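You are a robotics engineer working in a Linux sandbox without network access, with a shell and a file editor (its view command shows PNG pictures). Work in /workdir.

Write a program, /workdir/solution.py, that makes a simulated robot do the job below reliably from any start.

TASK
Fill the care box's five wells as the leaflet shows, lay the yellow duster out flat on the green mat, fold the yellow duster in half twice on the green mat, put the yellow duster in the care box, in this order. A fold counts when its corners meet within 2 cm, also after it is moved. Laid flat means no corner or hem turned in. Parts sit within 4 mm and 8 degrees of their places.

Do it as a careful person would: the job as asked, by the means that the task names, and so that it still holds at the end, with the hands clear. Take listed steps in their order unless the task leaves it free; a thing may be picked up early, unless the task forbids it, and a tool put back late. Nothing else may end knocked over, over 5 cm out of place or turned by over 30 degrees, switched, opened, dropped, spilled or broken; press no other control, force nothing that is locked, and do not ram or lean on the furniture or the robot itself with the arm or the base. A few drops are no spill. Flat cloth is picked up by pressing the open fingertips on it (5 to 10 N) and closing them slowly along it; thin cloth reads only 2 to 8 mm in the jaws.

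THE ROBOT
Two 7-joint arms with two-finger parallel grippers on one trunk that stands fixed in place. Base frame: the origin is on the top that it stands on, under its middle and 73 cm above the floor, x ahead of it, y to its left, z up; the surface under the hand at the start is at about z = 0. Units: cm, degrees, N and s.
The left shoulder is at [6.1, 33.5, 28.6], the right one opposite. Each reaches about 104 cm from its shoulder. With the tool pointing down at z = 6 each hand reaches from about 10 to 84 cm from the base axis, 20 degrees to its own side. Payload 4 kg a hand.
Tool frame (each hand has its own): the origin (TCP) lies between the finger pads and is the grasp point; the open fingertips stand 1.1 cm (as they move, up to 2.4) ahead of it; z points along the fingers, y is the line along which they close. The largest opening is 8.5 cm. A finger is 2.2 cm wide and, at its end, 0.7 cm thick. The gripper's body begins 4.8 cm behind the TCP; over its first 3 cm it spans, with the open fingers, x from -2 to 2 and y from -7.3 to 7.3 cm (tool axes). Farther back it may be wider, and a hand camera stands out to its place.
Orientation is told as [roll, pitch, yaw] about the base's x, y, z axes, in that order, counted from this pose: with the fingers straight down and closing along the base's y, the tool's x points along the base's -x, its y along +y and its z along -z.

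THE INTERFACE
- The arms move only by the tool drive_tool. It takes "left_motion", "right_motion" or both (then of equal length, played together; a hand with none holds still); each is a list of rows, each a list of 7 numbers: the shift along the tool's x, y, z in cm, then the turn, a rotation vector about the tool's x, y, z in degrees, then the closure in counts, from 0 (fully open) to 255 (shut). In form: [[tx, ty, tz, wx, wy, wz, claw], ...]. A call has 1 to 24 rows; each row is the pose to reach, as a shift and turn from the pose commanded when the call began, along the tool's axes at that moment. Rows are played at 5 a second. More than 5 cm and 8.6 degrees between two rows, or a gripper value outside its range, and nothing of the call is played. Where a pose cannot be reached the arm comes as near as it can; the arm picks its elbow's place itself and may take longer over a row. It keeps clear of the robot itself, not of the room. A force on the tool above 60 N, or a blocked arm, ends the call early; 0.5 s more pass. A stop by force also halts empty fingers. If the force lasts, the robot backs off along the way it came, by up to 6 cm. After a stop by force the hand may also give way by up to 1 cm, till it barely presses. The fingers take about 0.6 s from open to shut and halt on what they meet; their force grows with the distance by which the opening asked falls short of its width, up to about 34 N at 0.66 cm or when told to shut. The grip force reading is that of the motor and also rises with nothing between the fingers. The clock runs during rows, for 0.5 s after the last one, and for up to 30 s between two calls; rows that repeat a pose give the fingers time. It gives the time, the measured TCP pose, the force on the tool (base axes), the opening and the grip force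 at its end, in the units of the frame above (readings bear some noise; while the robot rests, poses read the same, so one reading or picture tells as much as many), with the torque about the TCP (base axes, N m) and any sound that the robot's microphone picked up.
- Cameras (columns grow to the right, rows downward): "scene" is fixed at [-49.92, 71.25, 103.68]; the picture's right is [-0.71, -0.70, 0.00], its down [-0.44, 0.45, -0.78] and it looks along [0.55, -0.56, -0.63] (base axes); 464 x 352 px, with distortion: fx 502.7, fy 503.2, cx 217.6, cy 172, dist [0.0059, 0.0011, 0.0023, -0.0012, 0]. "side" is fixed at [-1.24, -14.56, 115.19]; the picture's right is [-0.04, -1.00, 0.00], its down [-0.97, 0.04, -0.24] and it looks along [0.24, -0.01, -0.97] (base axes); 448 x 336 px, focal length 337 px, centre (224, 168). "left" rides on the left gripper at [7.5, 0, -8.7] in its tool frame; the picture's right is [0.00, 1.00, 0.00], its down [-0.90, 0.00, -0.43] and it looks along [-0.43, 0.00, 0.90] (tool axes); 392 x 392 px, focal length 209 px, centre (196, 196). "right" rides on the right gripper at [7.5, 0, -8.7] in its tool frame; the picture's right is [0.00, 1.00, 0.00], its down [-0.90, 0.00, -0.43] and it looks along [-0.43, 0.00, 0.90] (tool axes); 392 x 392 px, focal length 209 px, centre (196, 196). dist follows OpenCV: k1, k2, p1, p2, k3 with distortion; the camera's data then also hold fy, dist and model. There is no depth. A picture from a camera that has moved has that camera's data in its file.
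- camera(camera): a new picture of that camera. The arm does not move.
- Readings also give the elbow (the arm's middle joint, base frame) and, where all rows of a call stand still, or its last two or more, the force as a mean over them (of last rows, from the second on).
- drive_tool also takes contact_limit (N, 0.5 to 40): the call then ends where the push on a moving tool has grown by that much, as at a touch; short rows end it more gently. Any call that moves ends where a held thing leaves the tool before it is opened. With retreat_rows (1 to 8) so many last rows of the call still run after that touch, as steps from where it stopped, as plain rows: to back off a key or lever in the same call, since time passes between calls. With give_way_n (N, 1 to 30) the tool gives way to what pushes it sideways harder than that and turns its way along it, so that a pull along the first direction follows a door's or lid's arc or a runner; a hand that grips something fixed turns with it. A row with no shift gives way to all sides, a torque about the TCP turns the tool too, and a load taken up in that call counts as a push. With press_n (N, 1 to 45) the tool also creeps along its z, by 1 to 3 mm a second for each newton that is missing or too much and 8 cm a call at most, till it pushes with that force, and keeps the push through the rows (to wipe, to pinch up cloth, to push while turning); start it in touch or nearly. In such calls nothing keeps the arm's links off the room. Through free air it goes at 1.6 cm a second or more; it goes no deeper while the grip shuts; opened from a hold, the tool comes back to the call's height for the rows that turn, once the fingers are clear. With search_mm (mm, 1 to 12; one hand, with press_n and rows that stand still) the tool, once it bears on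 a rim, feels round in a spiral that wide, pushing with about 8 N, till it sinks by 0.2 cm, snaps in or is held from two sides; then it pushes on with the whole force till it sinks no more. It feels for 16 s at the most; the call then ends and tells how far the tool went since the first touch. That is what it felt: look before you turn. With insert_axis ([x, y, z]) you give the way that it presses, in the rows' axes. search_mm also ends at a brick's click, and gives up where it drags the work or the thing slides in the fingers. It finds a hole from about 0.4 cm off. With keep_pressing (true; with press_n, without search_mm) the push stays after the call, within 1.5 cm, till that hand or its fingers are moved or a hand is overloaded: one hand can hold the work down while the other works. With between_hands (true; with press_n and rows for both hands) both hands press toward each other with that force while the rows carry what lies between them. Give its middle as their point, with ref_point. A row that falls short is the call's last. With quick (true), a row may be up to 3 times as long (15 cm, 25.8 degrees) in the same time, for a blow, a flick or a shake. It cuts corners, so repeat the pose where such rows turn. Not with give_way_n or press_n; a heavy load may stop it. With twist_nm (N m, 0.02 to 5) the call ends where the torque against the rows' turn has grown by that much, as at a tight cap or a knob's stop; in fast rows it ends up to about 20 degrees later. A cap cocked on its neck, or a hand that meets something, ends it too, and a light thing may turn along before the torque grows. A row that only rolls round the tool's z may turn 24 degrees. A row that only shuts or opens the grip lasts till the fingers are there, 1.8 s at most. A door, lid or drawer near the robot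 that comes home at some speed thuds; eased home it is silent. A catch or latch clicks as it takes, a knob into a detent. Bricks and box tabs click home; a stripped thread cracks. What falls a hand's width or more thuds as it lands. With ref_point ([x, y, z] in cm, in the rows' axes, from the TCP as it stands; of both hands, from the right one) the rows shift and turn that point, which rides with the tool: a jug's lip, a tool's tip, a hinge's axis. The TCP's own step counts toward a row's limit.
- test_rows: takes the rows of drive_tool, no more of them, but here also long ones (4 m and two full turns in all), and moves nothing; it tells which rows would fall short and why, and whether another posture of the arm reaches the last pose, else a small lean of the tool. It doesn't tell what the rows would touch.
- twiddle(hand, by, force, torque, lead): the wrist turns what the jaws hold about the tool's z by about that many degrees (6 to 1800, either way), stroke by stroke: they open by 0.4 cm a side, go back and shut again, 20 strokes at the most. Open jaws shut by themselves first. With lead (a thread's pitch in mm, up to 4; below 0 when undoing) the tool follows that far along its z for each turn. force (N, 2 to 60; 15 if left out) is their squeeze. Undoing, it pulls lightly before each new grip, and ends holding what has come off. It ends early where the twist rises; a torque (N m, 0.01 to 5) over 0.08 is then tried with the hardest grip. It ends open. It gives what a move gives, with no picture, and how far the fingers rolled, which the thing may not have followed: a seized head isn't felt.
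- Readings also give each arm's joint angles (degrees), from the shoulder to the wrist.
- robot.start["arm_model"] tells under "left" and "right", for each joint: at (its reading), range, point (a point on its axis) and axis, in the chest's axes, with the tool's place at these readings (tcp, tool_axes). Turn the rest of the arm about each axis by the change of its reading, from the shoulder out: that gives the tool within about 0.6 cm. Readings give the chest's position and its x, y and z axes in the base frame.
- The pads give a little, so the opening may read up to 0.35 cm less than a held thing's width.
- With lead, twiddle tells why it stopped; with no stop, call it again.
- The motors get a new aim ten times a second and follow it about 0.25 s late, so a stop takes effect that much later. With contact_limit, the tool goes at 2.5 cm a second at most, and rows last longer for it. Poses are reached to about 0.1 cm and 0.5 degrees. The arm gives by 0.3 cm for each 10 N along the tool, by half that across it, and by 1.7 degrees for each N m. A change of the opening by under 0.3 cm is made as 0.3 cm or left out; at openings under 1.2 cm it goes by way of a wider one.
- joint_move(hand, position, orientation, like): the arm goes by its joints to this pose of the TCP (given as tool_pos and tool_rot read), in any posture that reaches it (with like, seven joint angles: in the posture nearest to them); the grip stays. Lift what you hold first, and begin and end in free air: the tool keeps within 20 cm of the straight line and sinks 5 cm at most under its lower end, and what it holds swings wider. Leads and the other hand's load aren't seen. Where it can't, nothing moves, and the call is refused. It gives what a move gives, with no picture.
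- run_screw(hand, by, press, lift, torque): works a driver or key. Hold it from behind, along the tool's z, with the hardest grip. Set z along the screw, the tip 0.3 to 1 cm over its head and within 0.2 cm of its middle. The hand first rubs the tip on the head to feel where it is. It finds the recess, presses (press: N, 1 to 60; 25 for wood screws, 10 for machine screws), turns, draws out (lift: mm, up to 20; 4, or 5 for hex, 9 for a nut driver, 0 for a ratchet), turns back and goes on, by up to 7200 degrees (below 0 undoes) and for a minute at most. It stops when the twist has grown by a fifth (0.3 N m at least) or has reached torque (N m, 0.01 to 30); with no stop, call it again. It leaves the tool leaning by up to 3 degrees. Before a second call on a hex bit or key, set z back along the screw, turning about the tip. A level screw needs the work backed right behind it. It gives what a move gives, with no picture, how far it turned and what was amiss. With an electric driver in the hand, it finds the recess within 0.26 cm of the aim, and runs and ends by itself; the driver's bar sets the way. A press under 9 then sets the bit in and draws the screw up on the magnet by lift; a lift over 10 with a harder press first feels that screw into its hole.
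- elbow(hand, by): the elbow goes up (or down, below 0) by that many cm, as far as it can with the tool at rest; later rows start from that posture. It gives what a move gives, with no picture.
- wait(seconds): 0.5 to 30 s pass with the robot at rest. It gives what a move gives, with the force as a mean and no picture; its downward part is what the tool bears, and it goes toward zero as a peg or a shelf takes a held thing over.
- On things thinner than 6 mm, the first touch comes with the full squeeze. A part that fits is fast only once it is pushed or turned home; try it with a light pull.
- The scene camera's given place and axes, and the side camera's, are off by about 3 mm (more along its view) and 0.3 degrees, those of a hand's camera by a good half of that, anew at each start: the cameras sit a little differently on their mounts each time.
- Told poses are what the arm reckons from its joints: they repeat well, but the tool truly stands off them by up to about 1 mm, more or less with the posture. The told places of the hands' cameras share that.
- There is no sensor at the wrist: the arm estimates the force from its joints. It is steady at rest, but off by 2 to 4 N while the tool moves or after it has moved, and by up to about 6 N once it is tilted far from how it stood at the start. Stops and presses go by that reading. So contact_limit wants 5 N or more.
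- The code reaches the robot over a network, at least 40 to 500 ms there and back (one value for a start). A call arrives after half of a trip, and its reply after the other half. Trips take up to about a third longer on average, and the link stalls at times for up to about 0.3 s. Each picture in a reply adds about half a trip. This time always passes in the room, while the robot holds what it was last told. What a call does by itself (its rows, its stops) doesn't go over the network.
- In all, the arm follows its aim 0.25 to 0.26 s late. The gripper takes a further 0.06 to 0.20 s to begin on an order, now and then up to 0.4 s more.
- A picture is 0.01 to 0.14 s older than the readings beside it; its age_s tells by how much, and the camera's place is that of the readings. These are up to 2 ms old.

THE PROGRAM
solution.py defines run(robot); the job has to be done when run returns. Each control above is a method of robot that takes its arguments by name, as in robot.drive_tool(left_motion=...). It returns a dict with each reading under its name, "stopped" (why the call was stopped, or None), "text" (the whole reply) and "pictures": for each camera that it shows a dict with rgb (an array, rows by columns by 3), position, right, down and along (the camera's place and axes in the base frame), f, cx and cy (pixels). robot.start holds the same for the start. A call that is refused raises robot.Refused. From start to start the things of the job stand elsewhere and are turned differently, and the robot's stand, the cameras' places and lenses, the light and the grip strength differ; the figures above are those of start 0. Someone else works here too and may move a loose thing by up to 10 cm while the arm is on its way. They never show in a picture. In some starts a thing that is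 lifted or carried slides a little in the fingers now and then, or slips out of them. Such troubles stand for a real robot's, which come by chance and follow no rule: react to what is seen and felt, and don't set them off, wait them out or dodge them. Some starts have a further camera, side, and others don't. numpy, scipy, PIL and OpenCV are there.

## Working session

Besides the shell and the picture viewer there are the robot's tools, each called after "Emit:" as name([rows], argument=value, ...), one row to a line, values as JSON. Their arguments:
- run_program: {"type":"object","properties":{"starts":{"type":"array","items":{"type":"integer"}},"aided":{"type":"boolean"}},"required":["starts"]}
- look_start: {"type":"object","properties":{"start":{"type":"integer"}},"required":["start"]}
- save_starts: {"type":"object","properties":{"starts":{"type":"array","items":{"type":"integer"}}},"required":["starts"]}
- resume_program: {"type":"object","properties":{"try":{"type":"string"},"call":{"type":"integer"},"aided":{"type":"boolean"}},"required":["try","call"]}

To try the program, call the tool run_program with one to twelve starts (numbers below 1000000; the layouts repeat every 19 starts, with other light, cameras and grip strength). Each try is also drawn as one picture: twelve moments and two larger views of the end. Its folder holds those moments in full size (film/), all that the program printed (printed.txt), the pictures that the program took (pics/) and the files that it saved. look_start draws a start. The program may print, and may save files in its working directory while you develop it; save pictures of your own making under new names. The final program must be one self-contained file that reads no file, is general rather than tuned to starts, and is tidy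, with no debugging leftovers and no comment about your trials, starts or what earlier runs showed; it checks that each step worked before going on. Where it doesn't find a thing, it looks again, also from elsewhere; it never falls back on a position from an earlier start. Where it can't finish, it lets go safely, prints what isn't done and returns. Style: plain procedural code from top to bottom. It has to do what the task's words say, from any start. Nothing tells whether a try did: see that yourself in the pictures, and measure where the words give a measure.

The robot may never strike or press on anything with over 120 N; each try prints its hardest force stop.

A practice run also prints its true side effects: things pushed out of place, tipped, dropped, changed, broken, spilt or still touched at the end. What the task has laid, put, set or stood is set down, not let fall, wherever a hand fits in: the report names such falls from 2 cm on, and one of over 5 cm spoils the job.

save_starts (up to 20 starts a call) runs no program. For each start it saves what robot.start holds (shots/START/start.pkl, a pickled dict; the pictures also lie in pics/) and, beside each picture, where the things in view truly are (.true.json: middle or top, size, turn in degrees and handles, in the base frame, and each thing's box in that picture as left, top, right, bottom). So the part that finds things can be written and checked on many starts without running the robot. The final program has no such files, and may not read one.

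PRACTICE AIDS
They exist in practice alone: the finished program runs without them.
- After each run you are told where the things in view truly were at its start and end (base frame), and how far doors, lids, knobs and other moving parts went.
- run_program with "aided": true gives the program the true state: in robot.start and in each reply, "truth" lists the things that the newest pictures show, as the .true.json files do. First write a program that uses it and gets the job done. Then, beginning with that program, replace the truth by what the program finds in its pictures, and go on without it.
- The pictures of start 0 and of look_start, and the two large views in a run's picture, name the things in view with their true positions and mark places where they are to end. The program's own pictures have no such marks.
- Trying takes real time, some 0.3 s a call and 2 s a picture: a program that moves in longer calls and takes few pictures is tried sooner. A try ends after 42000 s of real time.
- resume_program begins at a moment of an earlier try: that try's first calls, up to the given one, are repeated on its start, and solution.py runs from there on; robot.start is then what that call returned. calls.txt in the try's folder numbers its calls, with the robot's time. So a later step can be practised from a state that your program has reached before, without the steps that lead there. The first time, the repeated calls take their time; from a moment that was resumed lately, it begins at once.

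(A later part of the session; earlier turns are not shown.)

```bash
cd /workdir; cat s/parts.py; cat s/x3.py s/x2.py
```

```text
# ---------------------------------------------------------------- planning a part's move

def body(name, middle, axes):
    return middle + SKINS[name, 0.8][0] @ axes.T


def obstacles(but=None):
    """Points on what a hand must keep off: the robot's feet and mast, the box, the leaflet and the other parts."""
    points = [ring(ORIGIN, 4.8, z) for z in (2, 5)] + [frame([-2.5, 0], 0, 17.5, 5, z) for z in (8, 11)]
    points += [ring([-0.3 * z, 0], 2.5, 10 + z, 8) for z in range(0, 50, 3)]
    points += [ring(s, 6.0, z, 24) for s in SHOULDER.values() for z in range(2, 36, 2)]
    centre, yaw = S['box']
    points += [frame(centre, yaw, BOX_LENGTH - d, BOX_WIDTH - d, BOX_RIM, 0.5) for d in (0, 2 * BOX_WALL)]
    points += [frame(centre + WELL_ROW * way(yaw), yaw, INSERT_WIDTH, BOX_WIDTH - 2, WELL_TOP)]
    points += [body(name, pose[:3], part_axes(pose)[0])[::2] for name, pose in S['parts'].items() if name != but]
    return np.vstack(points + [leaflet()])


def leaflet():
    return in_box([[15 + 0.35 * z, y, z] for y in range(-26, 17, 3) for z in range(3, 28, 3)])


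def in_box(points):
    centre, yaw = S['box']
    return centre + np.asarray(points, float) @ turn(UP, yaw).T


def well_mouth(index):
    return in_box([WELL_ROW, (*WELLS, SLOT)[index][0], WELL_TOP])


def clearance(p, R, gap, points):
    """Least distance from the points and the table to the fingers, the gripper, its camera and the wrist."""
    q = (points[np.linalg.norm(points - p + 12 * R[:, 2], axis=1) < 24] - p) @ R
    q[:, 1] = np.abs(q[:, 1])
    tip = np.interp(gap, [4, 8.5], [TIP, 1.1])
    boxes = np.array([[-1.1, gap / 2, tip - 3.8, 1.1, gap / 2 + 0.75, tip],
                      [-1.4, gap / 2, -4.8, 1.4, gap / 2 + 2.6, tip - 3.4],
                      [-2, 0, -9, 2, 7.3, -4.8], [-4.2, 0, -WRIST, 4.2, 4.6, -7.8], [0, 0, -14, 10.5, 3, -7.2]])
    outside = np.maximum(boxes[:, None, :3] - q, q - boxes[:, None, 3:])
    apart = np.linalg.norm(np.maximum(outside, 0), axis=2) + np.minimum(outside.max(axis=2), 0)
    above_table = p[2] + np.minimum(boxes[2:, :3] * R[2], boxes[2:, 3:] * R[2]).sum(axis=1).min() - 0.6
    return float(np.min(apart - [[0], [0.2], [0.5], [1], [1]], initial=min(5, above_table)))


def hand_cost(hand, p, R, gap, points, need):
    """What speaks against going straight down to a pose; infinite if the hand cannot."""
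    reach = min(slack(hand, p + z * UP, R) for z in (0, 12))
    room = min(clearance(p + z * UP, R, gap, points) for z in (0, 3, 9)) if reach >= 0 else -1
    if room < need:
        return np.inf
    wrist = p - WRIST * R[:, 2]
    crossing = max(0, 32 - dist(wrist, SHOULDER[other(hand)]))
    return 4 * max(0, 3 - reach) + 15 * max(0, need + 1 - room) + 0.04 * abs(posture(hand, p, R)[0][6]) + 2 * crossing


def stands(name, pose):
    up = part_axes(pose)[0, 2, 2]
    return (abs(up) if name == 'cork' else up) > 0.97


def grips(name, pose, tilt):
    """Tool poses that grip a part as it stands or lies, each with the width that the jaws span."""
    size, A = PARTS[name]['size'], part_axes(pose)[0]
    on_end = abs(A[2, 2]) > 0.97
    if name == 'cork':
        lines = [(heading(A[:, k]) + s, size[k]) for k in (0, 1) for s in (90, -90) if abs(A[2, k]) < 0.5]
    else:
        lines = [(pose[3] + a, size[0]) for a in range(0, 360, 15 if on_end else 180)]
    if abs(A[2, 2]) < 0.2 and size[2] < 7.5:
        lines += [(pose[3] + a, size[2]) for a in (90, -90)]
    below = 1.15 * np.cos(np.radians(tilt)) + 1.1 * abs(np.sin(np.radians(tilt)))
    found = []
    for yaw, width in lines:
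        if on_end:
            pad = pose[:3] + (PARTS[name]['bare'] + below - size[2] / 2) * UP
        else:
            pad = pose[:3] + 0.5 * A[:, 2] * (name != 'cork' and abs(way(yaw) @ A[:, 2]) > 0.1)
            pad[2] = max(pad[2] - 0.2, floor_under(pad[None])[0] + 0.35 + below)
        found.append((pad - (TIP - 1.15) * downward(yaw, tilt)[:, 2], downward(yaw, tilt), width))
    return found


def staging_spot():
    return at(S['mat'][0], MAT_TOP) - turn(UP, S['mat'][1]) @ [6, 11, 0]


def raising_costs(name, points):
    """For a part that lies on the mat with its top toward each heading: what speaks against gripping it to stand it up."""
    p = staging_spot() + 2.8 * UP
    costs = np.array([min(hand_cost(hand, p, downward(a + 180, 50), 6, points, 0.3) for hand in HANDS)
                      for a in range(0, 360, 15)])
    costs = np.minimum(costs, np.roll(costs, 12)) if name == 'cork' else costs
    return np.maximum(costs, np.maximum(np.roll(costs, 1), np.roll(costs, -1)) / 2)


def best_put(hand, name, hold, goal, points, raising=None):
    """The cheapest (cost, pose) in which a hand sets a held part down: in a well, or standing or lying on the mat."""
    offset, relative, width = hold
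    upright = np.degrees(np.arctan2(relative[0, 2], -relative[2, 2]))
    upright = wrap(2 * upright) / 2 if name == 'cork' else upright
    if abs(relative[1, 2]) > 0.5:
        tilts = (0,) if goal == 'lie' else ()
    else:
        tilts = (wrap(upright + 90), wrap(upright - 90)) if goal == 'lie' else (upright,)
    foot = at(well_mouth(goal), BOX_WALL) if isinstance(goal, int) else staging_spot()
    best = (np.inf, None)
    for tilt in (t for t in tilts if abs(t) < 61):
        for yaw in range(0, 360, 15):
            R = downward(S['box'][1] + yaw, tilt)
            A = R @ relative
            askance = abs(A[:, 0] @ way(S['box'][1] + 90)) * (name == 'cork')
            if isinstance(goal, int) and askance > 0.1:
                continue
            cost = 0.5 * abs(tilt) + 0.3 * max(0, -tilt)
            cost += raising[round(heading(A[:, 2]) / 15) % 24] if goal == 'lie' else 6 * askance
            p = foot + half_height(name, A[None])[0] * UP - R @ offset
            if cost < best[0]:
                best = min(best, (cost + hand_cost(hand, p, R, width + 0.9, points, 0.1), (p, R)), key=lambda b: b[0])
    return best


def plan_moves(name, index, spare, need):
    """Ways to bring a part into its well, or a step nearer to that by way of the mat; the best first."""
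    pose, points = S['parts'][name], obstacles(name)
    A, upright = part_axes(pose)[0], stands(name, pose)
    goals = {index: 0, 'stand': 30} if upright else {'stand': 0, 'lie': 60}
    raising = None if upright else raising_costs(name, points)
    plans = []
    for tilt in (0, 10, -10, 20, -20, 30, -30, 40, -40, 50, -50, 60):
        if upright and len(plans) > 5 and 0.7 * abs(tilt) > sorted(plan['cost'] for plan in plans)[2]:
            break
        for hand in HANDS:
            takes = [(hand_cost(hand, p, R, min(width + spare, 8.5), points, need), p, R, width)
                     for p, R, width in grips(name, pose, tilt)]
            for cost, p, R, width in sorted(takes, key=lambda take: take[0])[:2 if len(takes) > 6 else 6]:
                hold = ((pose[:3] - p) @ R, R.T @ A, width)
                for goal, detour in goals.items() if cost < np.inf else ():
                    more, put = best_put(hand, name, hold, goal, points, raising)
                    if more < np.inf:
                        plans.append(dict(cost=cost + more + detour + 0.2 * abs(tilt), hand=hand, tilt=tilt, goal=goal,
                                          take=(p, R), put=put, hold=hold, gap=min(width + spare, 8.5)))
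                    if more < 20 and cost < 20:
                        break
    return sorted(plans, key=lambda plan: plan['cost'])


def carry_way(name, plan, lead):
    """Waypoints for the loaded hand, as low as is clear of everything; lead is the arm's way to the part."""
    hand, (offset, relative, width) = plan['hand'], plan['hold']
    points = obstacles(name)
    tree, load = spatial.cKDTree(points), body(name, offset, relative)[::3]
    choices = sorted(((rise, bow) for rise in np.arange(2.5, 15, 1.25) for bow in (0, 6, -6, 12, -12, 20, -20)),
                     key=lambda c: c[0] + 0.2 * abs(c[1]))
    refusals = 0
    for rise, bow in choices:
        z = max(plan['take'][0][2], plan['put'][0][2]) + rise
        ends = raised(plan['take'], z), raised(plan['put'], z)
        for p, R in route(hand, *ends, bow, 24)[::-1]:
            carried = p + load @ R.T
            if (carried[:, 2].min() < 1.5 or tree.query(carried, distance_upper_bound=1.3)[0].min() < 1.3
                    or slack(hand, p, R) < -1 or clearance(p, R, width, points) < 0.8):
                break
        else:
            path = [ends[0]] + route(hand, *ends, bow)
            if reachable({hand: lead + path + [plan['put']]}):
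                return path
            refusals += 1
            if refusals == 4:
                break
    return None


def hover(hand, pose):
    """Goes by the joints to a place well above a pose. Returns whether the arm did."""
    return any(repose(hand, raised(pose, z)) for z in (26, 22, 18))


def choose_move(name, index):
    """The best plan for a part that the arm can follow, with the other hand parked. Where it has no way, it goes by its joints."""
    for by_joints, spare, need in ((False, 2.2, 0.3), (True, 2.2, 0.3), (False, 1.0, -0.4), (True, 1.0, -0.4)):
        failures = {hand: 0 for hand in HANDS}
        for plan in plan_moves(name, index, spare, need):
            hand = plan['hand']
            if failures[hand] < 4:
                park(other(hand))
                if by_joints:
                    move({hand: [raised(S['aim'][hand], 26)]})
                    lead = hover(hand, plan['take']) and reachable({hand: [plan['take']]}) and [plan['take']]
                else:
                    lead = free_way(hand, plan['take'])
                plan['way'] = lead and carry_way(name, plan, lead)
                log('PLAN', name, hand, plan['goal'], 'cost %.0f tilt %d w %.1f' % (plan['cost'], plan['tilt'], plan['hold'][2]), plan['take'][0], round(lean_and_yaw(plan['take'][1])[1]), round(lean_and_yaw(plan['put'][1])[1]), by_joints, bool(lead), plan['way'] and plan['way'][4][0])  #D
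                if plan['way'] or lead and by_joints:
                    return plan
                failures[hand] += 1
    return None


# ---------------------------------------------------------------- looking round

def view(hand, eye, yaw=0):
    """A picture from a hand's camera at about eye, or None if the arm does not get there."""
    pose = eye_pose(hand, eye, yaw)
    if pose is None:
        return None
    if dist(S['aim'][other(hand)][0], pose[0]) < 36:
        park(other(hand))
    return picture(hand, 'view') if travel(hand, pose) else None


def views_of(place, height):
    """Pictures of a place from several sides, one at a time."""
    for side, yaw in ((0, 0), (12, 30), (-12, -30), (0, -70), (0, 70)):
        eye = np.array([max(place[0] + 8, 24), place[1] + side, height])
        for hand in sorted(HANDS, key=lambda h: abs(dist(eye, SHOULDER[h]) - 45)):
            pic = view(hand, eye, yaw)
            if pic:
                yield pic
                break


def search_part(name, place):
    """Looks for a part round a place, then all over the table, and notes where it and the loose ones near it are."""
    box = S['box'][0]
    for centre, height in ((place, 32), (box - [22, 0, 0], 44), (box - [22, -30, 0], 44), (box - [8, 24, 0], 44)):
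        pics = []
        for pic in views_of(centre, height):
            pics.append(pic)
            pose = find_part(name, pics) if len(pics) > 1 else None
            if pose is not None:
                S['parts'][name] = pose
                told(name)  #D
                for near in set(S['parts']) - S['seated'] - {name}:
                    pose = find_part(near, pics, S['parts'][near], 9, 0.45)
                    S['parts'][near] = S['parts'][near] if pose is None else pose
                return
            if len(pics) == 3:
                break
    raise Failed(f'the {name} is nowhere to be seen')


def first_look():
    """Finds the mat and the box. Returns the pictures."""
    pics = []
    for x, shift in ((36, 0), (30, 14), (42, -14)):
        move({h: [(np.array([x, measured(h)[0][1] + shift, 40.0]), S['aim'][h][1])] for h in HANDS}, hold=1)
        pics += [picture(hand, 'first') for hand in HANDS]
        S['mat'], S['box'] = find_mat(pics), find_box(pics)
        if S['mat'] and S['box']:
            return pics
    raise Failed('the mat or the box is nowhere to be seen')


def read_leaflet():
    """The well for each part, in the order of work. The sizes tell all but the two pots, whose order the leaflet shows."""
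    for eye in ([0, -18, 30], [-2, -10, 30], [2, -20, 27]):
        R = downward(S['box'][1] + 180, -15)
        move({'right': [(in_box(eye) - R @ EYE, R)]}, hold=1)
        pic = picture('right', 'leaflet')
        sheet = cover(pic, in_box([[15 + 0.35 * z, y, z] for y in (-25, 0) for z in (1, 25)])) & (pic['open'] > 0)
        tone = pic['tone']
        paper = np.median(tone[sheet & (tone[..., 1] >= np.percentile(tone[sheet][:, 1], 70))], axis=0)
        red, blue = ((tone - paper) @ np.float32(tint) for tint in ([1, -1, 0], [0, -1, 1]))
        spots = [blur(sheet * shade, 3) for shade in (-red - np.abs(blue), np.minimum(blue, -2 * red))]
        (_, green, _, at_green), (_, slate, _, at_blue) = (cv2.minMaxLoc(spot) for spot in spots)
        apart = np.subtract(at_green, at_blue)
        log('leaflet', green, slate, at_green, at_blue)  #D
        if min(green, slate) > 0.04 and 2 * abs(apart[1]) < abs(apart[0]) < 60:
            pots = ('green pot', 'blue pot')[::1 if apart[0] * (pic['right'] @ way(S['box'][1] + 90)) > 0 else -1]
            return {'jar': 1, 'bottle': 0, pots[0]: 2, pots[1]: 3, 'cork': 4}
    raise Failed('the leaflet cannot be read')


def survey(pics):
    """Brings both arms to their working posture and finds the parts."""
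    move({'right': [(at(S['aim']['right'][0] - [10, 0, 0], 38), downward(180))]})
    for hand, y in (('right', -25), ('left', 15)):
        pose = eye_pose(hand, np.array([31, y, 46]), 0)
        if not repose(hand, pose):
            park(other(hand))
            repose(hand, pose)
        pics.append(picture(hand, 'survey'))
    poses = {name: find_part(name, pics) for name in PARTS}
    S['parts'] = {name: pose for name, pose in poses.items() if pose is not None}
    for name in S['parts']: told(name)  #D
    for name in set(PARTS) - set(S['parts']):
        search_part(name, in_box([-22, -8, 0]))


# ---------------------------------------------------------------- filling the wells

def take_part(name, plan):
    """Checks from close by that the part is where planned, and grips it. Returns whether the hand holds it."""
    hand, (p, R), width = plan['hand'], plan['take'], plan['hold'][2]
    was = S['parts'][name]
    travel(hand, raised(plan['take'], was[2] + half_height(name, part_axes(was))[0] + 5))
    stay([hand], [0])
    pic = picture(hand, 'over_' + name[:3])
    pose = find_part(name, [pic], was, 13, 0.4)
    if pose is None or abs(wrap(pose[4] - was[4])) > 35:
        log('NOT THERE', name, was, pose)  #D
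        search_part(name, was)
        return False
    if was[4] % 90:
        pose = climb(lambda guesses: rate(name, [pic], guesses)[0], was, [0.4, 0.4, 0, 5, 0, 0], 3)[0]
    S['parts'][name] = pose
    told(name)  #D
    p, R, spanned = min(grips(name, pose, plan['tilt']), key=lambda grip: np.linalg.norm(grip[1] - R))
    if dist(pose, was) > 0.9 or spanned != width or np.linalg.norm(R - plan['take'][1]) > 0.35:
        log('MOVED', name, was, pose)  #D
        return False
    plan['take'], plan['hold'] = (p, R), ((pose[:3] - p) @ R, R.T @ part_axes(pose)[0], width)
    settle(hand, (at(p, S['aim'][hand][0][2]), R, claw(plan['gap'])))
    if move({hand: [(p, R)]}, step=0.5, contact_limit=10):
        stay([hand], [claw(width + 0.8), SHUT, SHUT])
        show(hand, 'gripped')  #D
        if abs(reading(hand, 'finger_gap') - width) < 0.5:
            return True
    let_go(hand, plan['gap'])
    return False


def let_go(hand, gap):
    stay([hand], [claw(gap)] * 6, [0, 0, 1.5, 4, 7, 10])


def holds_part(hand, width):
    return reading(hand, 'finger_gap') > width - 0.7


def set_down(hand, pose, width):
    p, R = pose
    move({hand: [(p + 1.5 * UP, R)]}, step=2.5, hold=1)
    move({hand: [(p - 0.8 * UP, R)]}, step=0.25, contact_limit=6)
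    show(hand, 'staged')  #D
    let_go(hand, width + 1.6)


def set_on_mat(name, plan):
    (p, R), (offset, relative, width) = plan['put'], plan['hold']
    set_down(plan['hand'], plan['put'], width)
    A = R @ relative
    tilt = 90 * round(np.degrees(np.arccos(np.clip(A[2, 2], -1, 1))) / 90)
    if tilt == 90:
        angles = [heading(A[:, 2]), 90, 90 * (name == 'cork' and abs(A[2, 1]) > 0.7)]
    else:
        angles = [heading(A[:, 0]) * (name == 'cork'), 0, 0]
    S['parts'][name] = resting(name, np.array([[*(p + R @ offset), *angles]]))[0]


def refit_box(pic, hidden=False):
    """Notes the box's place from a close picture. Returns its pose (x, y, yaw, rise), or None if it is not there."""
    for name in S['seated']:
        pose = S['parts'][name]
        hidden = hidden | cover(pic, body(name, pose[:3], 1.1 * part_axes(pose)[0]))
    box, contrast = fit_box(pic, [*S['box'][0][:2], S['box'][1]], 0.5, hidden)
    log('box', box, 'contrast %.2f' % contrast, (true('care box') or {}).get('centre'))  #D
    if contrast < 0.35:
        return None
    S['box'] = at(box, 0), float(box[2])
    return box


def seat(name, index):
    return np.array([*at(well_mouth(index), BOX_WALL + PARTS[name]['size'][2] / 2), S['box'][1], 0, 0])


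def aim_at_well(name, plan):
    """The pose that sets the held part's foot in its well's mouth, from one picture of both; None if the box has gone."""
    hand, (offset, relative, width) = plan['hand'], plan['hold']
    p, R = measured(hand)
    pic = picture(hand, 'held_' + name[:3])
    box = refit_box(pic, cover(pic, p + body(name, offset, 1.15 * relative) @ R.T))
    if box is None:
        return None
    middle, A = fit_held(name, pic, p + R @ offset + box[3] * UP, R @ relative, R)
    axis = A[:, 2] * np.sign(A[2, 2])
    foot = (middle - axis * PARTS[name]['size'][2] / 2 - p) @ R
    log('held', S['guess'])  #D
    if axis[2] < np.cos(np.radians(2.5)):
        R = turn(np.cross(axis, UP), np.degrees(np.arccos(axis[2]))) @ R
    if name == 'cork':
        R = turn(UP, wrap(2 * (box[2] - heading(A[:, 0]))) / 2) @ R
    return well_mouth(plan['goal']) + box[3] * UP - R @ foot, R


def insert(name, plan):
    """Lowers a held part into its well, feeling round for the mouth if it meets the rim. Returns whether it is in."""
    hand, (p, R), width = plan['hand'], plan['put'], plan['hold'][2]
    depth = WELL_TOP - BOX_WALL
    probes = 0.15 * np.array([i * way(0) + j * way(60) for i in range(-4, 5) for j in range(-2, 3)])
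    probes = probes[np.argsort(np.linalg.norm(probes * [1, 1.6, 0], axis=1))]
    for height, tries in ((4, 9), (2.5, 9), (5, 23)):
        settle(hand, (p + (depth + height) * UP, R))
        target = holds_part(hand, width) and aim_at_well(name, plan)
        if not target:
            return False
        mouth, R = target
        p = mouth - depth * UP
        for probe in probes[:tries] @ turn(UP, lean_and_yaw(R)[1]).T:
            settle(hand, (mouth + probe + 0.8 * UP, R), step=1.5)
            t = true(NAMES[name]); log('probe', probe, t and np.array(t['centre']) - true('care box')['centre'] - [WELL_ROW, (*WELLS, SLOT)[plan['goal']][0], 0])  #D
            move({hand: [(p + probe - 0.5 * UP, R)]}, step=0.25, contact_limit=6)
            sunk = mouth[2] - measured(hand)[0][2]
            log('sunk %.2f' % sunk, reading(hand, 'wrist_force'))  #D
            if not holds_part(hand, width):
                return False
            if sunk > 1.2:
                return True
            stay([hand], [SHUT], [0.6])
    return False


def move_part(name, index):
    """One grip's worth of bringing a part to its well."""
    plan = choose_move(name, index)
    if plan is None:
        search_part(name, S['parts'][name])
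        plan = choose_move(name, index)
    if plan is None:
        raise Failed(f'no hand can take the {name} where it is')
    hand, width = plan['hand'], plan['hold'][2]
    if not take_part(name, plan):
        return
    if plan['way']:
        move({hand: [raised(S['aim'][hand], plan['way'][0][0][2])] + plan['way'][1:]}, step=2.5)
    else:
        move({hand: [raised(S['aim'][hand], 26)]}, step=2.5)
        if not hover(hand, plan['put']):
            return set_down(hand, plan['take'], width)
    if holds_part(hand, width) and plan['goal'] == index and insert(name, plan):
        let_go(hand, width + 0.9)
        S['parts'][name] = seat(name, index)
        S['seated'].add(name)
    elif not holds_part(hand, width):
        log('LOST', name)  #D
        place = measured(hand)[0]
        let_go(hand, 8.5)
        search_part(name, place)
    elif plan['goal'] == index:
        put_back(name, plan)
    else:
        set_on_mat(name, plan)


def put_back(name, plan):
    """Stands a part that would not go in on the mat, and finds the box anew."""
    hand = plan['hand']
    plan['take'], plan['put'] = S['aim'][hand], best_put(hand, name, plan['hold'], 'stand', obstacles(name))[1]
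    move({hand: [raised(plan['take'], 20)] + route(hand, raised(plan['take'], 20), raised(plan['put'], 20))}, step=2.5)
    set_on_mat(name, plan)
    for pic in views_of(S['box'][0] - [8, 0, 0], 44):
        box = find_box([pic])
        if box:
            S['box'] = box
            return
    raise Failed('the box is nowhere to be seen')


def unseated(wells):
    """The parts that no picture shows standing in their wells."""
    doubtful = set(wells)
    for count, pic in enumerate(views_of(in_box([WELL_ROW + 4, 0, 0]), 32)):
        refit_box(pic)
        for name in list(doubtful):
            gain, seen = rate(name, [pic], seat(name, wells[name]) + np.outer([0, 2.2], np.eye(6)[2]))
            log('seat', name, gain, seen)  #D
            if gain[0] > max(2 + 0.2 * seen[0], 0.9 * gain[1]):
                doubtful.remove(name)
        if not doubtful or count == 2:
            break
    return doubtful


def fill_wells():
    pics = first_look()
    wells = read_leaflet()
    survey(pics)
    for _ in range(2):
        for name, index in wells.items():
            for _ in range(12):
                if name not in S['seated']:
                    move_part(name, index)
            if name not in S['seated']:
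                raise Failed(f'the {name} does not go into its well')
        S['seated'] -= unseated(wells)
        if len(S['seated']) == len(wells):
            return
        for name in set(wells) - S['seated']:
            search_part(name, S['parts'][name])
    raise Failed('a part does not stay in its well')




def run(robot):
    begin(robot)
    key = int(round(robot.start['right_tool_pos'][0] * 100))
    rng = np.random.default_rng(key)
    try:
        first_look()
        for hand, y in (('right', -25), ('left', 15)):
            pose = eye_pose(hand, np.array([31, y, 46]), 0)
            if not repose(hand, pose):
                park(other(hand))
                repose(hand, pose)
        S['parts'] = {}
        S.update(most=10, run=(23, 27)[key % 2], aligned=key % 3 > 0, smooth=2, fold2=[(3, 18), (4.6, 18), (3.8, 25)][rng.integers(3)])
        S['vary'] = lambda: [(-0.1, 0, 0, False), (-0.1, 25, 0, False), (0.3, 25, 0, False), (0.3, 0, 1.2, True), (0.3, 25, 0, True), (-0.1, 0, 0, True)][rng.integers(6)]
        log('KEY', S['run'], S['aligned'], S['fold2'], S['mat'])
        outline = spread(look_at_duster(on_mat(-8, 33), 46, tag='heap'))
        log('RESULT flat')
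        outline = fold_once(outline)['outline']; pairs('fold1')
        if not is_folded(outline, SIDE / 2, SIDE): raise Failed('fold 1')
        outline = fold_again(outline)['outline']; pairs('fold2')
        if not is_folded(outline, SIDE / 2, SIDE / 2): raise Failed('fold 2')
        stow(outline); pairs('stow')
    except Failed as e:
        log('FAILED', e); print('FAILED', e)
def run(robot):
    begin(robot)
    try:
        fill_wells()
        log('DONE')
    except Failed as e:
        log('FAILED', e); print('FAILED', e)
```

```bash
cd /workdir; cat s/vision.py s/places.py; cat dev/mock3.py; cat dev/mock4.py; cat dev/t8.py
```

```text
# ---------------------------------------------------------------- seeing

def project(pic, points):
    d = np.asarray(points, float) - pic['position']
    depth = np.maximum(d @ pic['along'], 0.5)
    return np.stack([pic['cx'] + pic['f'] * (d @ pic['right']) / depth,
                     pic['cy'] + pic['f'] * (d @ pic['down']) / depth], axis=-1)


def sample(image, uv):
    """Values of an image at a table of picture positions; 0 outside."""
    uv = (uv - 0.5).astype(np.float32)
    return cv2.remap(image, uv[..., 0], uv[..., 1], cv2.INTER_LINEAR)


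def blur(image, sigma):
    return cv2.GaussianBlur(image, (0, 0), sigma)


def between(x, low, high, soft):
    return np.clip(np.minimum(x - low, high - x) / soft + 0.5, 0, 1)


def cover(pic, points):
    """The part of a picture that a convex thing with these points covers."""
    mask = np.zeros(pic['rgb'].shape[:2], np.uint8)
    cv2.fillConvexPoly(mask, cv2.convexHull(project(pic, points).astype(np.int32)), 1)
    return mask > 0


def corners_of(low, high):
    return np.array([[x, y, z] for x in (low[0], high[0]) for y in (low[1], high[1]) for z in (low[2], high[2])])


def study(pic, pose, gap):
    """Adds to a hand camera's picture how much each pixel looks like each material, and where the hand hides the view."""
    rgb = pic['rgb'].astype(np.float32)
    pic['tone'] = tone = np.log(blur(rgb, 0.7) + 8)
    red, blue, light = tone[..., 0] - tone[..., 1], tone[..., 2] - tone[..., 1], tone[..., 1]
    shade = np.clip(70 * np.log(rgb[..., 1] + 8) - 140, 0, 255).astype(np.uint8)
    speckle = blur(cv2.medianBlur(cv2.absdiff(shade, cv2.medianBlur(shade, 7)), 5).astype(np.float32), 1)
    tan = between(blur(red + blue, 1), -0.3, 0.075, 0.06) * between(blur(red - blue, 1), 0.12, 0.8, 0.1)
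    gold = between(red, -0.08, 0.47, 0.08) * between(blue, -3, -0.38, 0.12)
    glare = between(red, -0.05, 0.07, 0.04) * between(light, 5.15, 9, 0.2) * np.interp(blue, [-0.25, -0.1, 0.04, 0.08], [1, 0.55, 0.55, 0])
    pic['maps'] = dict(
        sage=between(red, -0.3, -0.06, 0.06) * between(blue, -0.2, 0.09, 0.06),
        blue=between(blue, 0.095, 0.6, 0.08) * between(red, -0.4, 0.04, 0.06),
        gold=np.maximum(gold, glare).astype(np.float32),
        amber=between(red, 0.33, 1.5, 0.1) * between(blue, -3, -0.24, 0.12),
        white=between(red + blue, -0.16, 0.05, 0.06) * between(red - blue, -0.08, 0.28, 0.08) * between(light, 4.5, 9, 0.4),
        black=between(red, -0.1, 0.1, 0.06) * between(blue, -0.08, 0.16, 0.06) * between(light, 0, 4.9, 0.5),
        cork=tan * between(speckle, 2.6, 99, 1.6) * between(blur(light, 1.5), 4.1, 9, 0.3),
        wood=tan * between(light, 4.7, 9, 0.3),
        green=between(red, -1, -0.25, 0.1) * between(blue, -0.4, 0.05, 0.06))
    tip = np.interp(gap, [4, 8.5], [TIP, 1.1])
    hidden = np.zeros(light.shape, bool)
    for s in (1, -1):
        for low, high in (((-1.2, s * gap / 2, tip - 3.8), (1.2, s * (gap / 2 + 0.9), tip + 0.1)),
                          ((-2, s * (gap / 2 + 0.2), -6), (1.7, s * 7.5, tip - 3.6)), ((-3, 0, -7), (2.2, s * 7.5, -4.8))):
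            hidden |= cover(pic, corners_of(low, high) @ pose[1].T + pose[0])
    pic['open'] = (~hidden).astype(np.float32)
    return pic


def climb(score, start, steps, rounds=5):
    """Pattern search for the best of score, which rates a whole table of guesses at once."""
    best, steps = np.array(start, float), np.array(steps, float)
    free = np.flatnonzero(steps)
    moves = np.zeros((3 ** len(free), len(best)))
    moves[:, free] = np.array(list(np.ndindex(*[3] * len(free)))) - 1
    moves = moves[np.argsort(np.abs(moves).sum(axis=1), kind='stable')]
    moves = moves[np.abs(moves).sum(axis=1) <= 2]
    for _ in range(rounds):
        for _ in range(8):
            values = score(best + moves * steps)
            k = int(np.argmax(values))
            best = best + moves[k] * steps
            if k == 0:
                break
        steps = steps / 2
    return best, float(values[k])


# ---------------------------------------------------------------- finding the mat and the box

MAT_SIDE, MAT_TOP = 42.0, 0.2
BOX_LENGTH, BOX_WIDTH, BOX_RIM, BOX_WALL = 28.0, 25.0, 3.6, 0.8
INSERT_WIDTH = 6.2
WELL_TOP, WELL_ROW = 3.0, -10.11            # height of the wells' mouths; their row, from the box's middle
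WELLS = ((9.2, 1.9), (4.0, 2.5), (-1.2, 1.8), (-5.7, 1.8))     # place along the row, radius
SLOT = (-9.8, 4.7, 2.6)                  # place along the row, length, width
ORIGIN = np.zeros(3)


def placed(points, poses):
    """Points of a level thing for each pose (x, y, yaw[, rise])."""
    c, s = np.cos(np.radians(poses[:, 2:3])), np.sin(np.radians(poses[:, 2:3]))
    x, y, z = points.T
    return np.stack([poses[:, :1] + c * x - s * y, poses[:, 1:2] + s * x + c * y, z + poses[:, 3:].sum(1, keepdims=True)], -1)


def grid(xs, ys, z):
    return np.array([[x, y, z] for x in xs for y in ys], float)


def search_table(pics, material, inside, outside):
    """The pose (x, y, yaw) at which the points inside show the material and those outside do not, and how well."""
    points = np.vstack([inside, outside])
    signs = np.concatenate([np.full(len(inside), 1 / len(inside)), np.full(len(outside), -1 / len(outside))]) / 2
    votes = [blur((2 * pic['maps'][material] - 1) * pic['open'], 1.5) for pic in pics]

    def score(poses):
        world = placed(points, poses)
        return np.clip(sum(sample(v, project(pic, world)) for pic, v in zip(pics, votes)), -1, 1) @ signs

    poses = np.array([[x, y, a] for x in range(16, 66, 3) for y in range(-60, 62, 3) for a in range(-36, 37, 12)], float)
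    return max((climb(score, pose, [1.5, 1.5, 4], 4) for pose in poses[np.argsort(-score(poses))[:4]]), key=lambda r: r[1])


def sides_of(loop):
    """The middles of a loop's sides and their outward directions."""
    outs = np.cross(np.roll(loop, -1, 0) - loop, UP)
    return (loop + np.roll(loop, -1, 0)) / 2, outs / np.linalg.norm(outs, axis=1, keepdims=True)


def fit_edges(pic, tint, edges, pose, step, hidden=False):
    """Shifts a level thing (x, y, yaw, rise) till the tint grows across its edges. Returns its pose and the contrast."""
    points, across = edges
    pose = np.array(pose, float)
    free = cv2.erode(pic['open'] * ~np.asarray(hidden), np.ones((7, 7)), borderValue=0)
    weights = sample(free, project(pic, placed(points, pose[None])))[0]
    pixel = np.linalg.norm(at(pose, 0) - pic['position']) / pic['f']
    for reach in (step, step / 2, 0):
        image = blur(pic['tone'] @ np.float32(tint), max(0.6 * reach / pixel, 0.3))
        gap = max(reach, pixel) * across

        def score(poses):
            a, b = (sample(image, project(pic, placed(points + s * gap, poses))) for s in (1, -1))
            return np.tanh(3 * (a - b)) @ weights / max(weights.sum(), 1)

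        size = max(reach / 2, 0.06)
        pose, contrast = climb(score, pose, [size, size, 2 * size, size * (reach < step)], 3)
    return pose, contrast


def clearest(pics, pose):
    """The picture that shows a place best."""
    return min(pics, key=lambda pic: np.linalg.norm(project(pic, at(pose, 0)) - [pic['cx'], 0.6 * pic['cy']]))


def find_mat(pics):
    inside = np.vstack([frame(ORIGIN, 0, side, side, MAT_TOP, 4) for side in (MAT_SIDE - 3, MAT_SIDE / 2)])
    pose, fit = search_table(pics, 'green', inside, frame(ORIGIN, 0, MAT_SIDE + 3, MAT_SIDE + 3, MAT_TOP, 4))
    points, outs = sides_of(frame(ORIGIN, 0, MAT_SIDE, MAT_SIDE, MAT_TOP))
    pose = fit_edges(clearest(pics, pose), [-1, 1, 0], (points, -outs), [*pose, 0], 0.8)[0]
    return (at(pose, 0), float(pose[2])) if fit > 0.55 else None


def floor_under(points):
    """Height of what lies under points: the table, the mat, the box's floor or its insert."""
    z = np.zeros(len(points))
    for (centre, yaw), low, high, top in ((S['mat'], (-21, -21), (21, 21), MAT_TOP), (S['box'], (-14, -12.5), (14, 12.5), BOX_WALL),
                                          (S['box'], (-14, -12.5), (-7, 12.5), WELL_TOP)):
        local = (points[:, :2] - centre[:2]) @ turn(UP, yaw)[:2, :2]
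        z[((local > low) & (local < high)).all(axis=1)] = top
    return z


def fit_box(pic, pose, step, hidden=False):
    """The box's pose (x, y, yaw, rise) from where its pale wood meets the table and the dark insert, and from the wells."""
    eye = (pic['position'] - at(pose, 0)) @ turn(UP, pose[2])
    wall, facing = sides_of(frame(ORIGIN, 0, BOX_LENGTH, BOX_WIDTH, BOX_RIM, 0.8))
    wall[((eye - wall) * facing).sum(axis=1) > 0, 2] = 0
    insert, outs = sides_of(frame([WELL_ROW, 0], 0, INSERT_WIDTH, BOX_WIDTH - 2 * BOX_WALL, WELL_TOP, 0.6))
    beyond = ((eye - insert) * outs).sum(axis=1) > 0
    insert[beyond, 2] = np.where(outs[beyond, 0] > 0.5, BOX_WALL, BOX_RIM)
    mouths = [ring([WELL_ROW, along], radius, WELL_TOP, 40) for along, radius in WELLS]
    mouths.append(frame([WELL_ROW, SLOT[0]], 0, *SLOT[1:], WELL_TOP, 0.3))
    edges = [(wall, -facing), (insert, outs)] + [sides_of(mouth) for mouth in mouths]
    return fit_edges(pic, [0.5, 0.5, 0], [np.vstack(e) for e in zip(*edges)], [*pose[:3], 0], step, hidden)


def find_box(pics):
    inside = np.vstack([grid(range(-5, 13, 4), range(-10, 11, 4), 1.5),
                        frame(ORIGIN, 0, BOX_LENGTH - BOX_WALL, BOX_WIDTH - BOX_WALL, BOX_RIM, 4)])
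    outside = np.vstack([grid((-11.5, -8.5), range(-10, 11, 2), WELL_TOP),
                         frame(ORIGIN, 0, BOX_LENGTH + 4, BOX_WIDTH + 4, 2, 3)])
    pose, fit = search_table(pics, 'wood', inside, outside)
    pose = fit_box(clearest(pics, pose), pose, 0.7)[0]
    return (at(pose, 0), float(pose[2])) if fit > 0.4 else None


"""planner check: real pictures of run 012, kinematic robot"""
import sys,glob; sys.argv=[0]+sys.argv[1:]
exec(open('/workdir/dev/mock2.py').read().split("if __name__")[0])
def prep(D):
    rd=D['read']; pic=D['pic']; old=S['last']
    h='left' if np.linalg.norm(pic['position']-rd['left_tool_pos'])<13 else 'right'
    S['last']=rd; out=study(pic,measured(h),rd[h+'_finger_gap']); S['last']=old; return out
class M3(Mock):
    def reply(s,*a,**k):
        r=Mock.reply(s,*a,**k)
        for h in HANDS: r[h+'_finger_gap']=max(r[h+'_finger_gap'],.2)
        return r
    def drive_tool(s,**kw):
        if kw.pop('quick',0): return s.reply()
        r=Mock.drive_tool(s,**kw); a,b=(limbs(h,*s.pose[h]) for h in HANDS)
        room=(np.linalg.norm(a[:,None,:3]-b[:,:3],axis=2)-a[:,None,3]-b[:,3]).min()
        if room<1.5: print('ROOM',room,s.t)
        return r
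def setup(n):
    r=M3(n,0); begin(r); S['mat']=(at(r.mat,0),0.); S['box']=(r.box,0.); S['parts']={k:seat(k,i) for k,i in {'jar':1,'bottle':0,'green pot':2,'blue pot':3,'cork':4}.items()}
    for h,y in (('right',-25),('left',15)): repose(h,eye_pose(h,np.array([31,y,46]),0))
    stand_by('right'); return r
def shape_of(f):
    D=pickle.load(open(f,'rb')); t=[t for t in D['truth'] or [] if 'duster' in t['name']]
    return trace(prep(D),t[0]['centre'] if t else S['mat'][0])
if __name__=='__main__':
    os.makedirs('/tmp/m3',exist_ok=True); os.chdir('/tmp/m3'); os.system('rm -f log.txt')
    for d in sorted(glob.glob('/workdir/runs/'+sys.argv[1]),key=lambda d:int(d.split('start')[1])):
        n=int(d.split('start')[1])
        for f in sorted(glob.glob(d+'/p[0-9]*.pkl')):
            tag=f.split('_')[-1][:-4]
            if tag not in sys.argv[2].split(','): continue
            r=setup(n); sh=shape_of(f); t0=time.time(); t=r.t; log('====',n,tag)
            S.update(held=[] if tag=='heap' else [on_mat(2,-14)] if tag=='op0' else [on_mat(-14,-11),on_mat(-14,12)],trail=90 if tag=='op0' else 0,repeats=int(tag not in('heap','op0')),missed=[],aligned=True,vary=lambda:[(.3,25,0,False),(.3,25,1,True)][n%2])
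            ok=drag_out(sh) if tag=='heap' else smooth_corners(sh['outline']) if tag=='op8' else lay_out(sh)
            print(n,tag,ok,'%.1f/%.0f'%(time.time()-t0,r.t-t),end=' | ')
# folds and stow on ideal outlines
exec(open('/workdir/dev/mock3.py').read().split("if __name__=='__main__':\n    os.makedirs('/tmp/m3'")[0])
os.makedirs('/tmp/m3',exist_ok=True); os.chdir('/tmp/m3'); os.system('rm -f log.txt')
seen=set()
for n in range(19):
    r=setup(n)
    if tuple(S['mat'][0]) in seen: continue
    seen.add(tuple(S['mat'][0])); log('====',n,S['mat'][0]); S.update(trail=0,fold2=(3,18),run=int(sys.argv[1]))
    r.cloth=frame(on_mat(4.6,-3),0,15.6,31.2,.4,.25); o=fold_once(frame(on_mat(0,0),4,31,31,0,.25))['outline']
    r.cloth=frame(on_mat(4.6,-10),0,15.6,15.6,.4,.25); o=fold_again(o)['outline']
    r.cloth=frame(in_box([3.1,0,0]),0,15.6,15.6,1.4,.25); stow(o)
# rows = starts, columns = looks
exec(open('dev/t7.py').read().split("if __name__")[0])
sc=float(sys.argv[3]); half=float(sys.argv[4]) if len(sys.argv)>4 else 24
rows={}
for f in files(sys.argv[1],sys.argv[2]):
    D=pickle.load(open(f,'rb')); pic=prep(D); t=[t for t in D['truth'] or [] if 'duster' in t['name']]
    m=t[0]['centre'] if t else pic['position']*[1,1,0]
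    im,px=top(pic,m,half,sc)
    if t:
        for k,c in enumerate(t[0]['own_corners']): cv2.drawMarker(im,px(c),[(255,0,0),(0,0,255),(255,0,255),(0,0,0)][k],0,7)
    n=f.split('start')[1].split('/')[0]
    if os.path.exists(os.path.dirname(f)+'/log.txt'):
        L=open(os.path.dirname(f)+'/log.txt').read().split('\n'); now=D['read']['clock']
        import re
        for l in L:
            g=re.match(r'\[ *([\d.]+)\|.*?(TURN|DRAG|GRIPS) (.*)',l)
            if g and now-.5<float(g[1])<now+14:
                for v in re.findall(r'\[([^\[\]\(]*)\]',g[3]):
                    cv2.circle(im,px([float(x) for x in v.split()]),4,(255,255,255),1)
    cv2.putText(im,n+' '+f.split('/')[-1][4:-4]+(' %d'%(100*t[0]['lies_open']) if t else ''),(3,12),0,.42,(255,255,255),1); rows.setdefault(n,[]).append(im)
w=max(len(r) for r in rows.values())
mont([i for r in rows.values() for i in r+[r[0]*0]*(w-len(r))],w,'v/a.png')
```

```bash
cd /workdir; for n in 2 3 4 5 8; do echo "== $n"; grep -A30 'RESULT flat' runs/026_start$n/log.txt | cut -c1-260; done
```

```text
== 2
[373.2|2411|171] RESULT flat
[373.2|2411|171] GRIPS [38.53 36.18  0.3 ] [36.85  9.11  0.3 ] cost 5 spin 4 (86, 0) (86, 0)
[389.4|2513|176] pinched [0.24, 0.24] [0.24, 0.24] gap 4.6 F 7
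[389.4|2513|176] ridge duster [[25.2, 39.2, 0.6], [23.0, 7.6, 0.7], [50.4, 5.9, 0.3], [52.4, 37.4, 0.3]] 3.9 0.88
[391.9|2540|177] hang duster [[22.5, 36.2, 2.7], [23.8, 4.6, 2.5], [24.3, 4.6, 2.5], [24.0, 36.0, 2.6]] 18.2 0.09
[395.4|2585|178] laid duster [[36.4, 36.0, 0.7], [36.4, 4.3, 1.0], [37.1, 4.3, 0.3], [36.8, 35.8, 0.4]] 2.6 0.49
[406.2|2615|184] fold1 duster [[36.4, 36.0, 0.7], [36.3, 4.3, 0.9], [37.1, 4.3, 0.3], [36.8, 35.8, 0.4]] 1.8 0.52
[406.2|2615|184] area 503 sides, cuts [31.9 15.8 31.7 15.8] [0.1 0.4 0.3 0.2]
[406.2|2615|184] RESULT fold1 [0.5, 1.0, 31.5, 31.5, 31.7, 31.7]
[406.2|2616|184] GRIPS [49.81 20.28  0.55] [38.3  20.27  0.85] cost 21 spin -0 (0, 0) (-180, -16)
[406.2|2626|185] TEST right hand would fall short: row 9, 10, 11, 12, 13, 14, 15, 17, 18 (row 9: joint 7 at its end (1 is at the shoulder); short by 0.2 cm and 7.0 degrees; another posture of the arm reaches the last pose)
[406.2|2626|185] GRIPS [49.81 20.28  0.7 ] [38.3  20.27  0.7 ] cost 44 spin -0 (0, -8) (-180, -8)
[406.2|2635|186] TEST right hand would fall short: row 9, 10, 11, 12, 13, 14, 15, 17, 18 (row 9: joint 7 at its end (1 is at the shoulder); short by 0.1 cm and 7.0 degrees; another posture of the arm reaches the last pose)
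[412.4|2649|191] fold2 duster [[36.4, 36.0, 0.7], [36.3, 4.3, 0.9], [37.1, 4.3, 0.3], [36.8, 35.8, 0.4]] 1.8 0.52
[412.4|2649|191] area 511 sides, cuts [31.9 15.7 32.1 16.1] [0.1 0.4 0.3 0.2]
[412.4|2649|191] RESULT fold2 [0.5, 1.0, 31.5, 31.5, 31.7, 31.7]
[412.4|2649|191] FAILED fold 2
== 3
[283.8|1843|133] RESULT flat
[283.8|1843|133] GRIPS [38.34 35.48  0.3 ] [38.08  8.03  0.3 ] cost 5 spin 1 (89, 0) (89, 0)
[300.9|1945|138] pinched [0.2, 0.23] [0.2, 0.23] gap 4.6 F 7
[300.9|1945|138] ridge duster [[52.3, 37.7, 0.5], [51.8, 6.3, 1.0], [24.2, 6.2, 0.3], [25.0, 37.6, 0.7]] 4.2 0.87
[303.2|1965|139] hang duster [[29.7, 36.5, 2.4], [30.0, 5.2, 2.6], [29.2, 4.5, 2.7], [29.3, 35.9, 2.7]] 18.1 0.11
[305.6|1989|140] laid duster [[36.9, 36.4, 0.8], [37.0, 4.9, 0.3], [36.4, 4.4, 0.4], [36.5, 35.8, 1.2]] 2.5 0.5
[314.4|2017|146] fold1 duster [[36.9, 36.4, 0.8], [37.0, 4.9, 0.3], [36.4, 4.4, 0.4], [36.5, 35.8, 1.2]] 1.7 0.52
[314.4|2017|146] area 508 sides, cuts [31.9 15.8 32.2 15.9] [0.  0.4 0.6 0.1]
[314.4|2017|146] RESULT fold1 [0.8, 0.8, 30.9, 31.4, 31.5, 32.0]
[314.4|2017|146] GRIPS [49.79 20.36  0.55] [38.26 20.2   0.85] cost 21 spin -1 (1, 0) (-179, -16)
[314.4|2026|147] TEST right hand would fall short: row 9, 10, 11, 12, 13, 14, 15, 17, 18 (row 9: joint 7 at its end (1 is at the shoulder); short by 0.1 cm and 5.0 degrees; another posture of the arm reaches the last pose)
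[314.4|2026|147] GRIPS [49.79 20.36  0.7 ] [38.26 20.2   0.7 ] cost 44 spin -1 (1, -8) (-179, -8)
[314.4|2035|148] TEST right hand would fall short: row 9, 10, 11, 12, 13, 14, 15 (row 9: joint 6, 7 at its end (1 is at the shoulder); short by 0.2 cm and 5.0 degrees; another posture of the arm reaches the last pose)
[319.6|2046|153] fold2 duster [[36.9, 36.4, 0.8], [37.0, 4.9, 0.3], [36.4, 4.4, 0.4], [36.5, 35.8, 1.2]] 1.7 0.52
[319.6|2046|153] area 495 sides, cuts [31.4 15.6 31.7 15.7] [0.1 0.2 0.5 0.1]
[319.6|2046|153] RESULT fold2 [0.8, 0.8, 30.9, 31.4, 31.5, 32.0]
[319.6|2046|153] FAILED fold 2
== 4
[396.2|2505|176] RESULT flat
[396.2|2505|176] GRIPS [37.29 44.46  0.3 ] [36.47 17.14  0.3 ] cost 5 spin 2 (88, 0) (88, 0)
[412.8|2617|181] pinched [0.23, 0.23] [0.2, 0.23] gap 4.6 F 7
[412.8|2617|181] ridge duster [[23.6, 46.6, 0.3], [22.5, 15.7, 0.3], [50.2, 14.7, 0.3], [51.1, 46.4, 0.6]] 4.0 0.88
[415.0|2643|182] hang duster [[28.0, 46.4, 2.4], [27.8, 15.1, 2.4], [27.9, 15.1, 2.5], [29.8, 46.6, 2.5]] 18.1 0.1
[417.4|2668|183] laid duster [[36.4, 46.2, 0.4], [36.4, 15.1, 0.5], [37.0, 15.0, 0.4], [37.1, 46.8, 0.3]] 2.5 0.46
[426.0|2696|189] fold1 duster [[36.4, 46.2, 0.5], [36.4, 15.1, 0.5], [37.0, 15.0, 0.4], [37.1, 46.8, 0.3]] 1.8 0.5
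[426.0|2696|189] area 492 sides, cuts [31.8 15.5 31.5 15.5] [0.1 0.5 0.4 0.1]
[426.0|2696|189] RESULT fold1 [0.6, 0.9, 31.1, 31.2, 31.7, 31.8]
[426.0|2696|189] GRIPS [50.03 30.86  0.55] [38.82 30.63  0.85] cost 35 spin -1 (1, 0) (-179, -16)
[426.0|2702|190] TEST right hand would fall short: row 9, 10, 11, 12, 13, 14, 15, 16, 17, 18 (row 9: joint 7 at its end (1 is at the shoulder); short by 0.3 cm and 23.0 degrees; another posture of the arm reaches the last 
[426.0|2702|190] GRIPS [50.03 30.86  0.55] [38.82 30.63  0.85] cost 59 spin -1 (1, 0) (-179, -16)
[426.0|2708|191] TEST right hand would fall short: row 9, 10, 11, 12, 13, 14, 15, 16, 17, 18 (row 9: joint 7 at its end (1 is at the shoulder); short by 0.3 cm and 23.0 degrees; another posture of the arm reaches the last 
[431.3|2721|196] fold2 duster [[36.4, 46.2, 0.5], [36.4, 15.1, 0.5], [37.0, 15.0, 0.4], [37.1, 46.8, 0.3]] 1.8 0.5
[431.3|2721|196] area 496 sides, cuts [31.8 15.5 31.6 15.6] [0.1 0.5 0.4 0.1]
[431.3|2721|196] RESULT fold2 [0.6, 0.9, 31.1, 31.2, 31.7, 31.8]
[431.3|2721|196] FAILED fold 2
== 5
[485.3|3102|200] RESULT flat
[485.3|3102|200] GRIPS [36.51 48.37  0.3 ] [37.69 20.79  0.3 ] cost 5 spin -2 (92, 0) (92, 0)
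[502.1|3182|205] pinched [0.24, 0.51] [0.24, 0.24] gap 4.6 F 7
[502.1|3182|205] ridge duster [[27.0, 18.3, 0.3], [23.0, 49.1, 0.3], [50.1, 51.2, 0.3], [51.3, 19.6, 0.4]] 4.0 0.85
[505.4|3210|206] hang duster [[28.3, 14.3, 2.9], [28.0, 45.7, 2.6], [28.1, 46.5, 2.5], [28.4, 14.8, 2.7]] 18.2 0.09
[508.1|3233|207] laid duster [[36.1, 14.6, 0.3], [36.2, 45.9, 0.3], [36.8, 46.7, 0.3], [36.6, 15.0, 0.3]] 2.5 0.47
[519.1|3258|213] fold1 duster [[36.1, 14.6, 0.3], [36.2, 45.9, 0.3], [36.8, 46.7, 0.3], [36.6, 15.0, 0.3]] 1.7 0.5
[519.1|3258|213] area 504 sides, cuts [32.2 15.7 32.2 15.8] [0.3 0.6 0.7 0. ]
[519.1|3258|213] RESULT fold1 [0.6, 1.0, 30.9, 31.3, 31.7, 32.1]
[519.1|3258|213] GRIPS [49.46 30.37  0.55] [38.04 30.36  0.7 ] cost 26 spin -0 (0, 0) (-180, -8)
[519.1|3267|214] TEST right hand would fall short: row 9, 10, 11, 12, 13, 14, 15, 16 (row 9: joint 7 at its end (1 is at the shoulder); short by 0.3 cm and 26.0 degrees; another posture of the arm reaches the last pose)
[519.1|3267|214] GRIPS [49.46 30.37  0.55] [38.04 30.36  0.7 ] cost 50 spin -0 (0, 0) (-180, -8)
[519.1|3275|215] TEST right hand would fall short: row 9, 10, 11, 12, 13, 14, 15, 16 (row 9: joint 7 at its end (1 is at the shoulder); short by 0.3 cm and 26.0 degrees; another posture of the arm reaches the last pose)
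[525.5|3285|220] fold2 duster [[36.1, 14.6, 0.3], [36.2, 45.9, 0.3], [36.8, 46.7, 0.3], [36.6, 15.0, 0.3]] 1.7 0.5
[525.5|3285|220] area 490 sides, cuts [31.6 15.4 31.7 15.6] [0.2 0.7 0.5 0. ]
[525.5|3285|220] RESULT fold2 [0.6, 1.0, 30.9, 31.3, 31.7, 32.1]
[525.5|3285|220] FAILED fold 2
== 8
[466.6|2875|193] RESULT flat
[466.6|2875|193] GRIPS [41.48 36.7   0.3 ] [41.91  9.14  0.3 ] cost 5 spin -1 (91, 0) (91, 0)
[484.2|2986|198] pinched [0.24, 0.45] [0.24, 0.24] gap 4.6 F 7
[484.2|2986|198] ridge duster [[28.7, 38.2, 0.3], [55.0, 38.4, 0.5], [55.3, 7.4, 0.3], [28.7, 6.9, 0.6]] 3.9 0.86
[486.9|3010|199] hang duster [[27.6, 35.7, 3.1], [29.4, 35.3, 2.9], [29.4, 4.4, 2.9], [29.1, 4.5, 3.1]] 18.2 0.11
[490.0|3040|200] laid duster [[36.7, 35.5, 0.4], [37.0, 35.5, 0.3], [37.2, 4.4, 0.7], [36.8, 4.1, 0.7]] 2.5 0.49
[499.9|3065|206] fold1 duster [[36.7, 35.5, 0.4], [37.0, 35.5, 0.3], [37.2, 4.4, 0.7], [36.8, 4.1, 0.7]] 1.8 0.51
[499.9|3065|206] area 506 sides, cuts [32.1 15.8 32.2 15.7] [0.1 1.2 0.5 0.1]
[499.9|3065|206] RESULT fold1 [0.3, 0.5, 31.1, 31.1, 31.4, 31.4]
[499.9|3065|206] GRIPS [49.52 20.14  0.55] [38.03 20.13  0.85] cost 21 spin -0 (0, 0) (-180, -16)
[499.9|3073|207] TEST right hand would fall short: row 9, 10, 11, 12, 13, 14, 15 (row 9: the arm would meet the robot's body; short by 0.1 cm and 10.0 degrees; another posture of the arm reaches the last pose)
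[499.9|3073|207] GRIPS [49.52 20.14  0.7 ] [38.03 20.13  0.7 ] cost 44 spin -0 (0, -8) (-180, -8)
[499.9|3079|208] TEST right hand would fall short: row 9, 10, 11, 12, 13, 14, 15, 17, 18 (row 9: joint 7 at its end (1 is at the shoulder); short by 0.1 cm and 6.0 degrees; another posture of the arm reaches the last pose)
[507.9|3090|213] fold2 duster [[36.7, 35.5, 0.4], [37.0, 35.5, 0.3], [37.2, 4.4, 0.7], [36.8, 4.1, 0.7]] 1.8 0.51
[507.9|3090|213] area 494 sides, cuts [31.9 15.6 31.6 15.6] [0.2 1.2 0.5 0.2]
[507.9|3090|213] RESULT fold2 [0.3, 0.5, 31.1, 31.1, 31.4, 31.4]
[507.9|3090|213] FAILED fold 2
```

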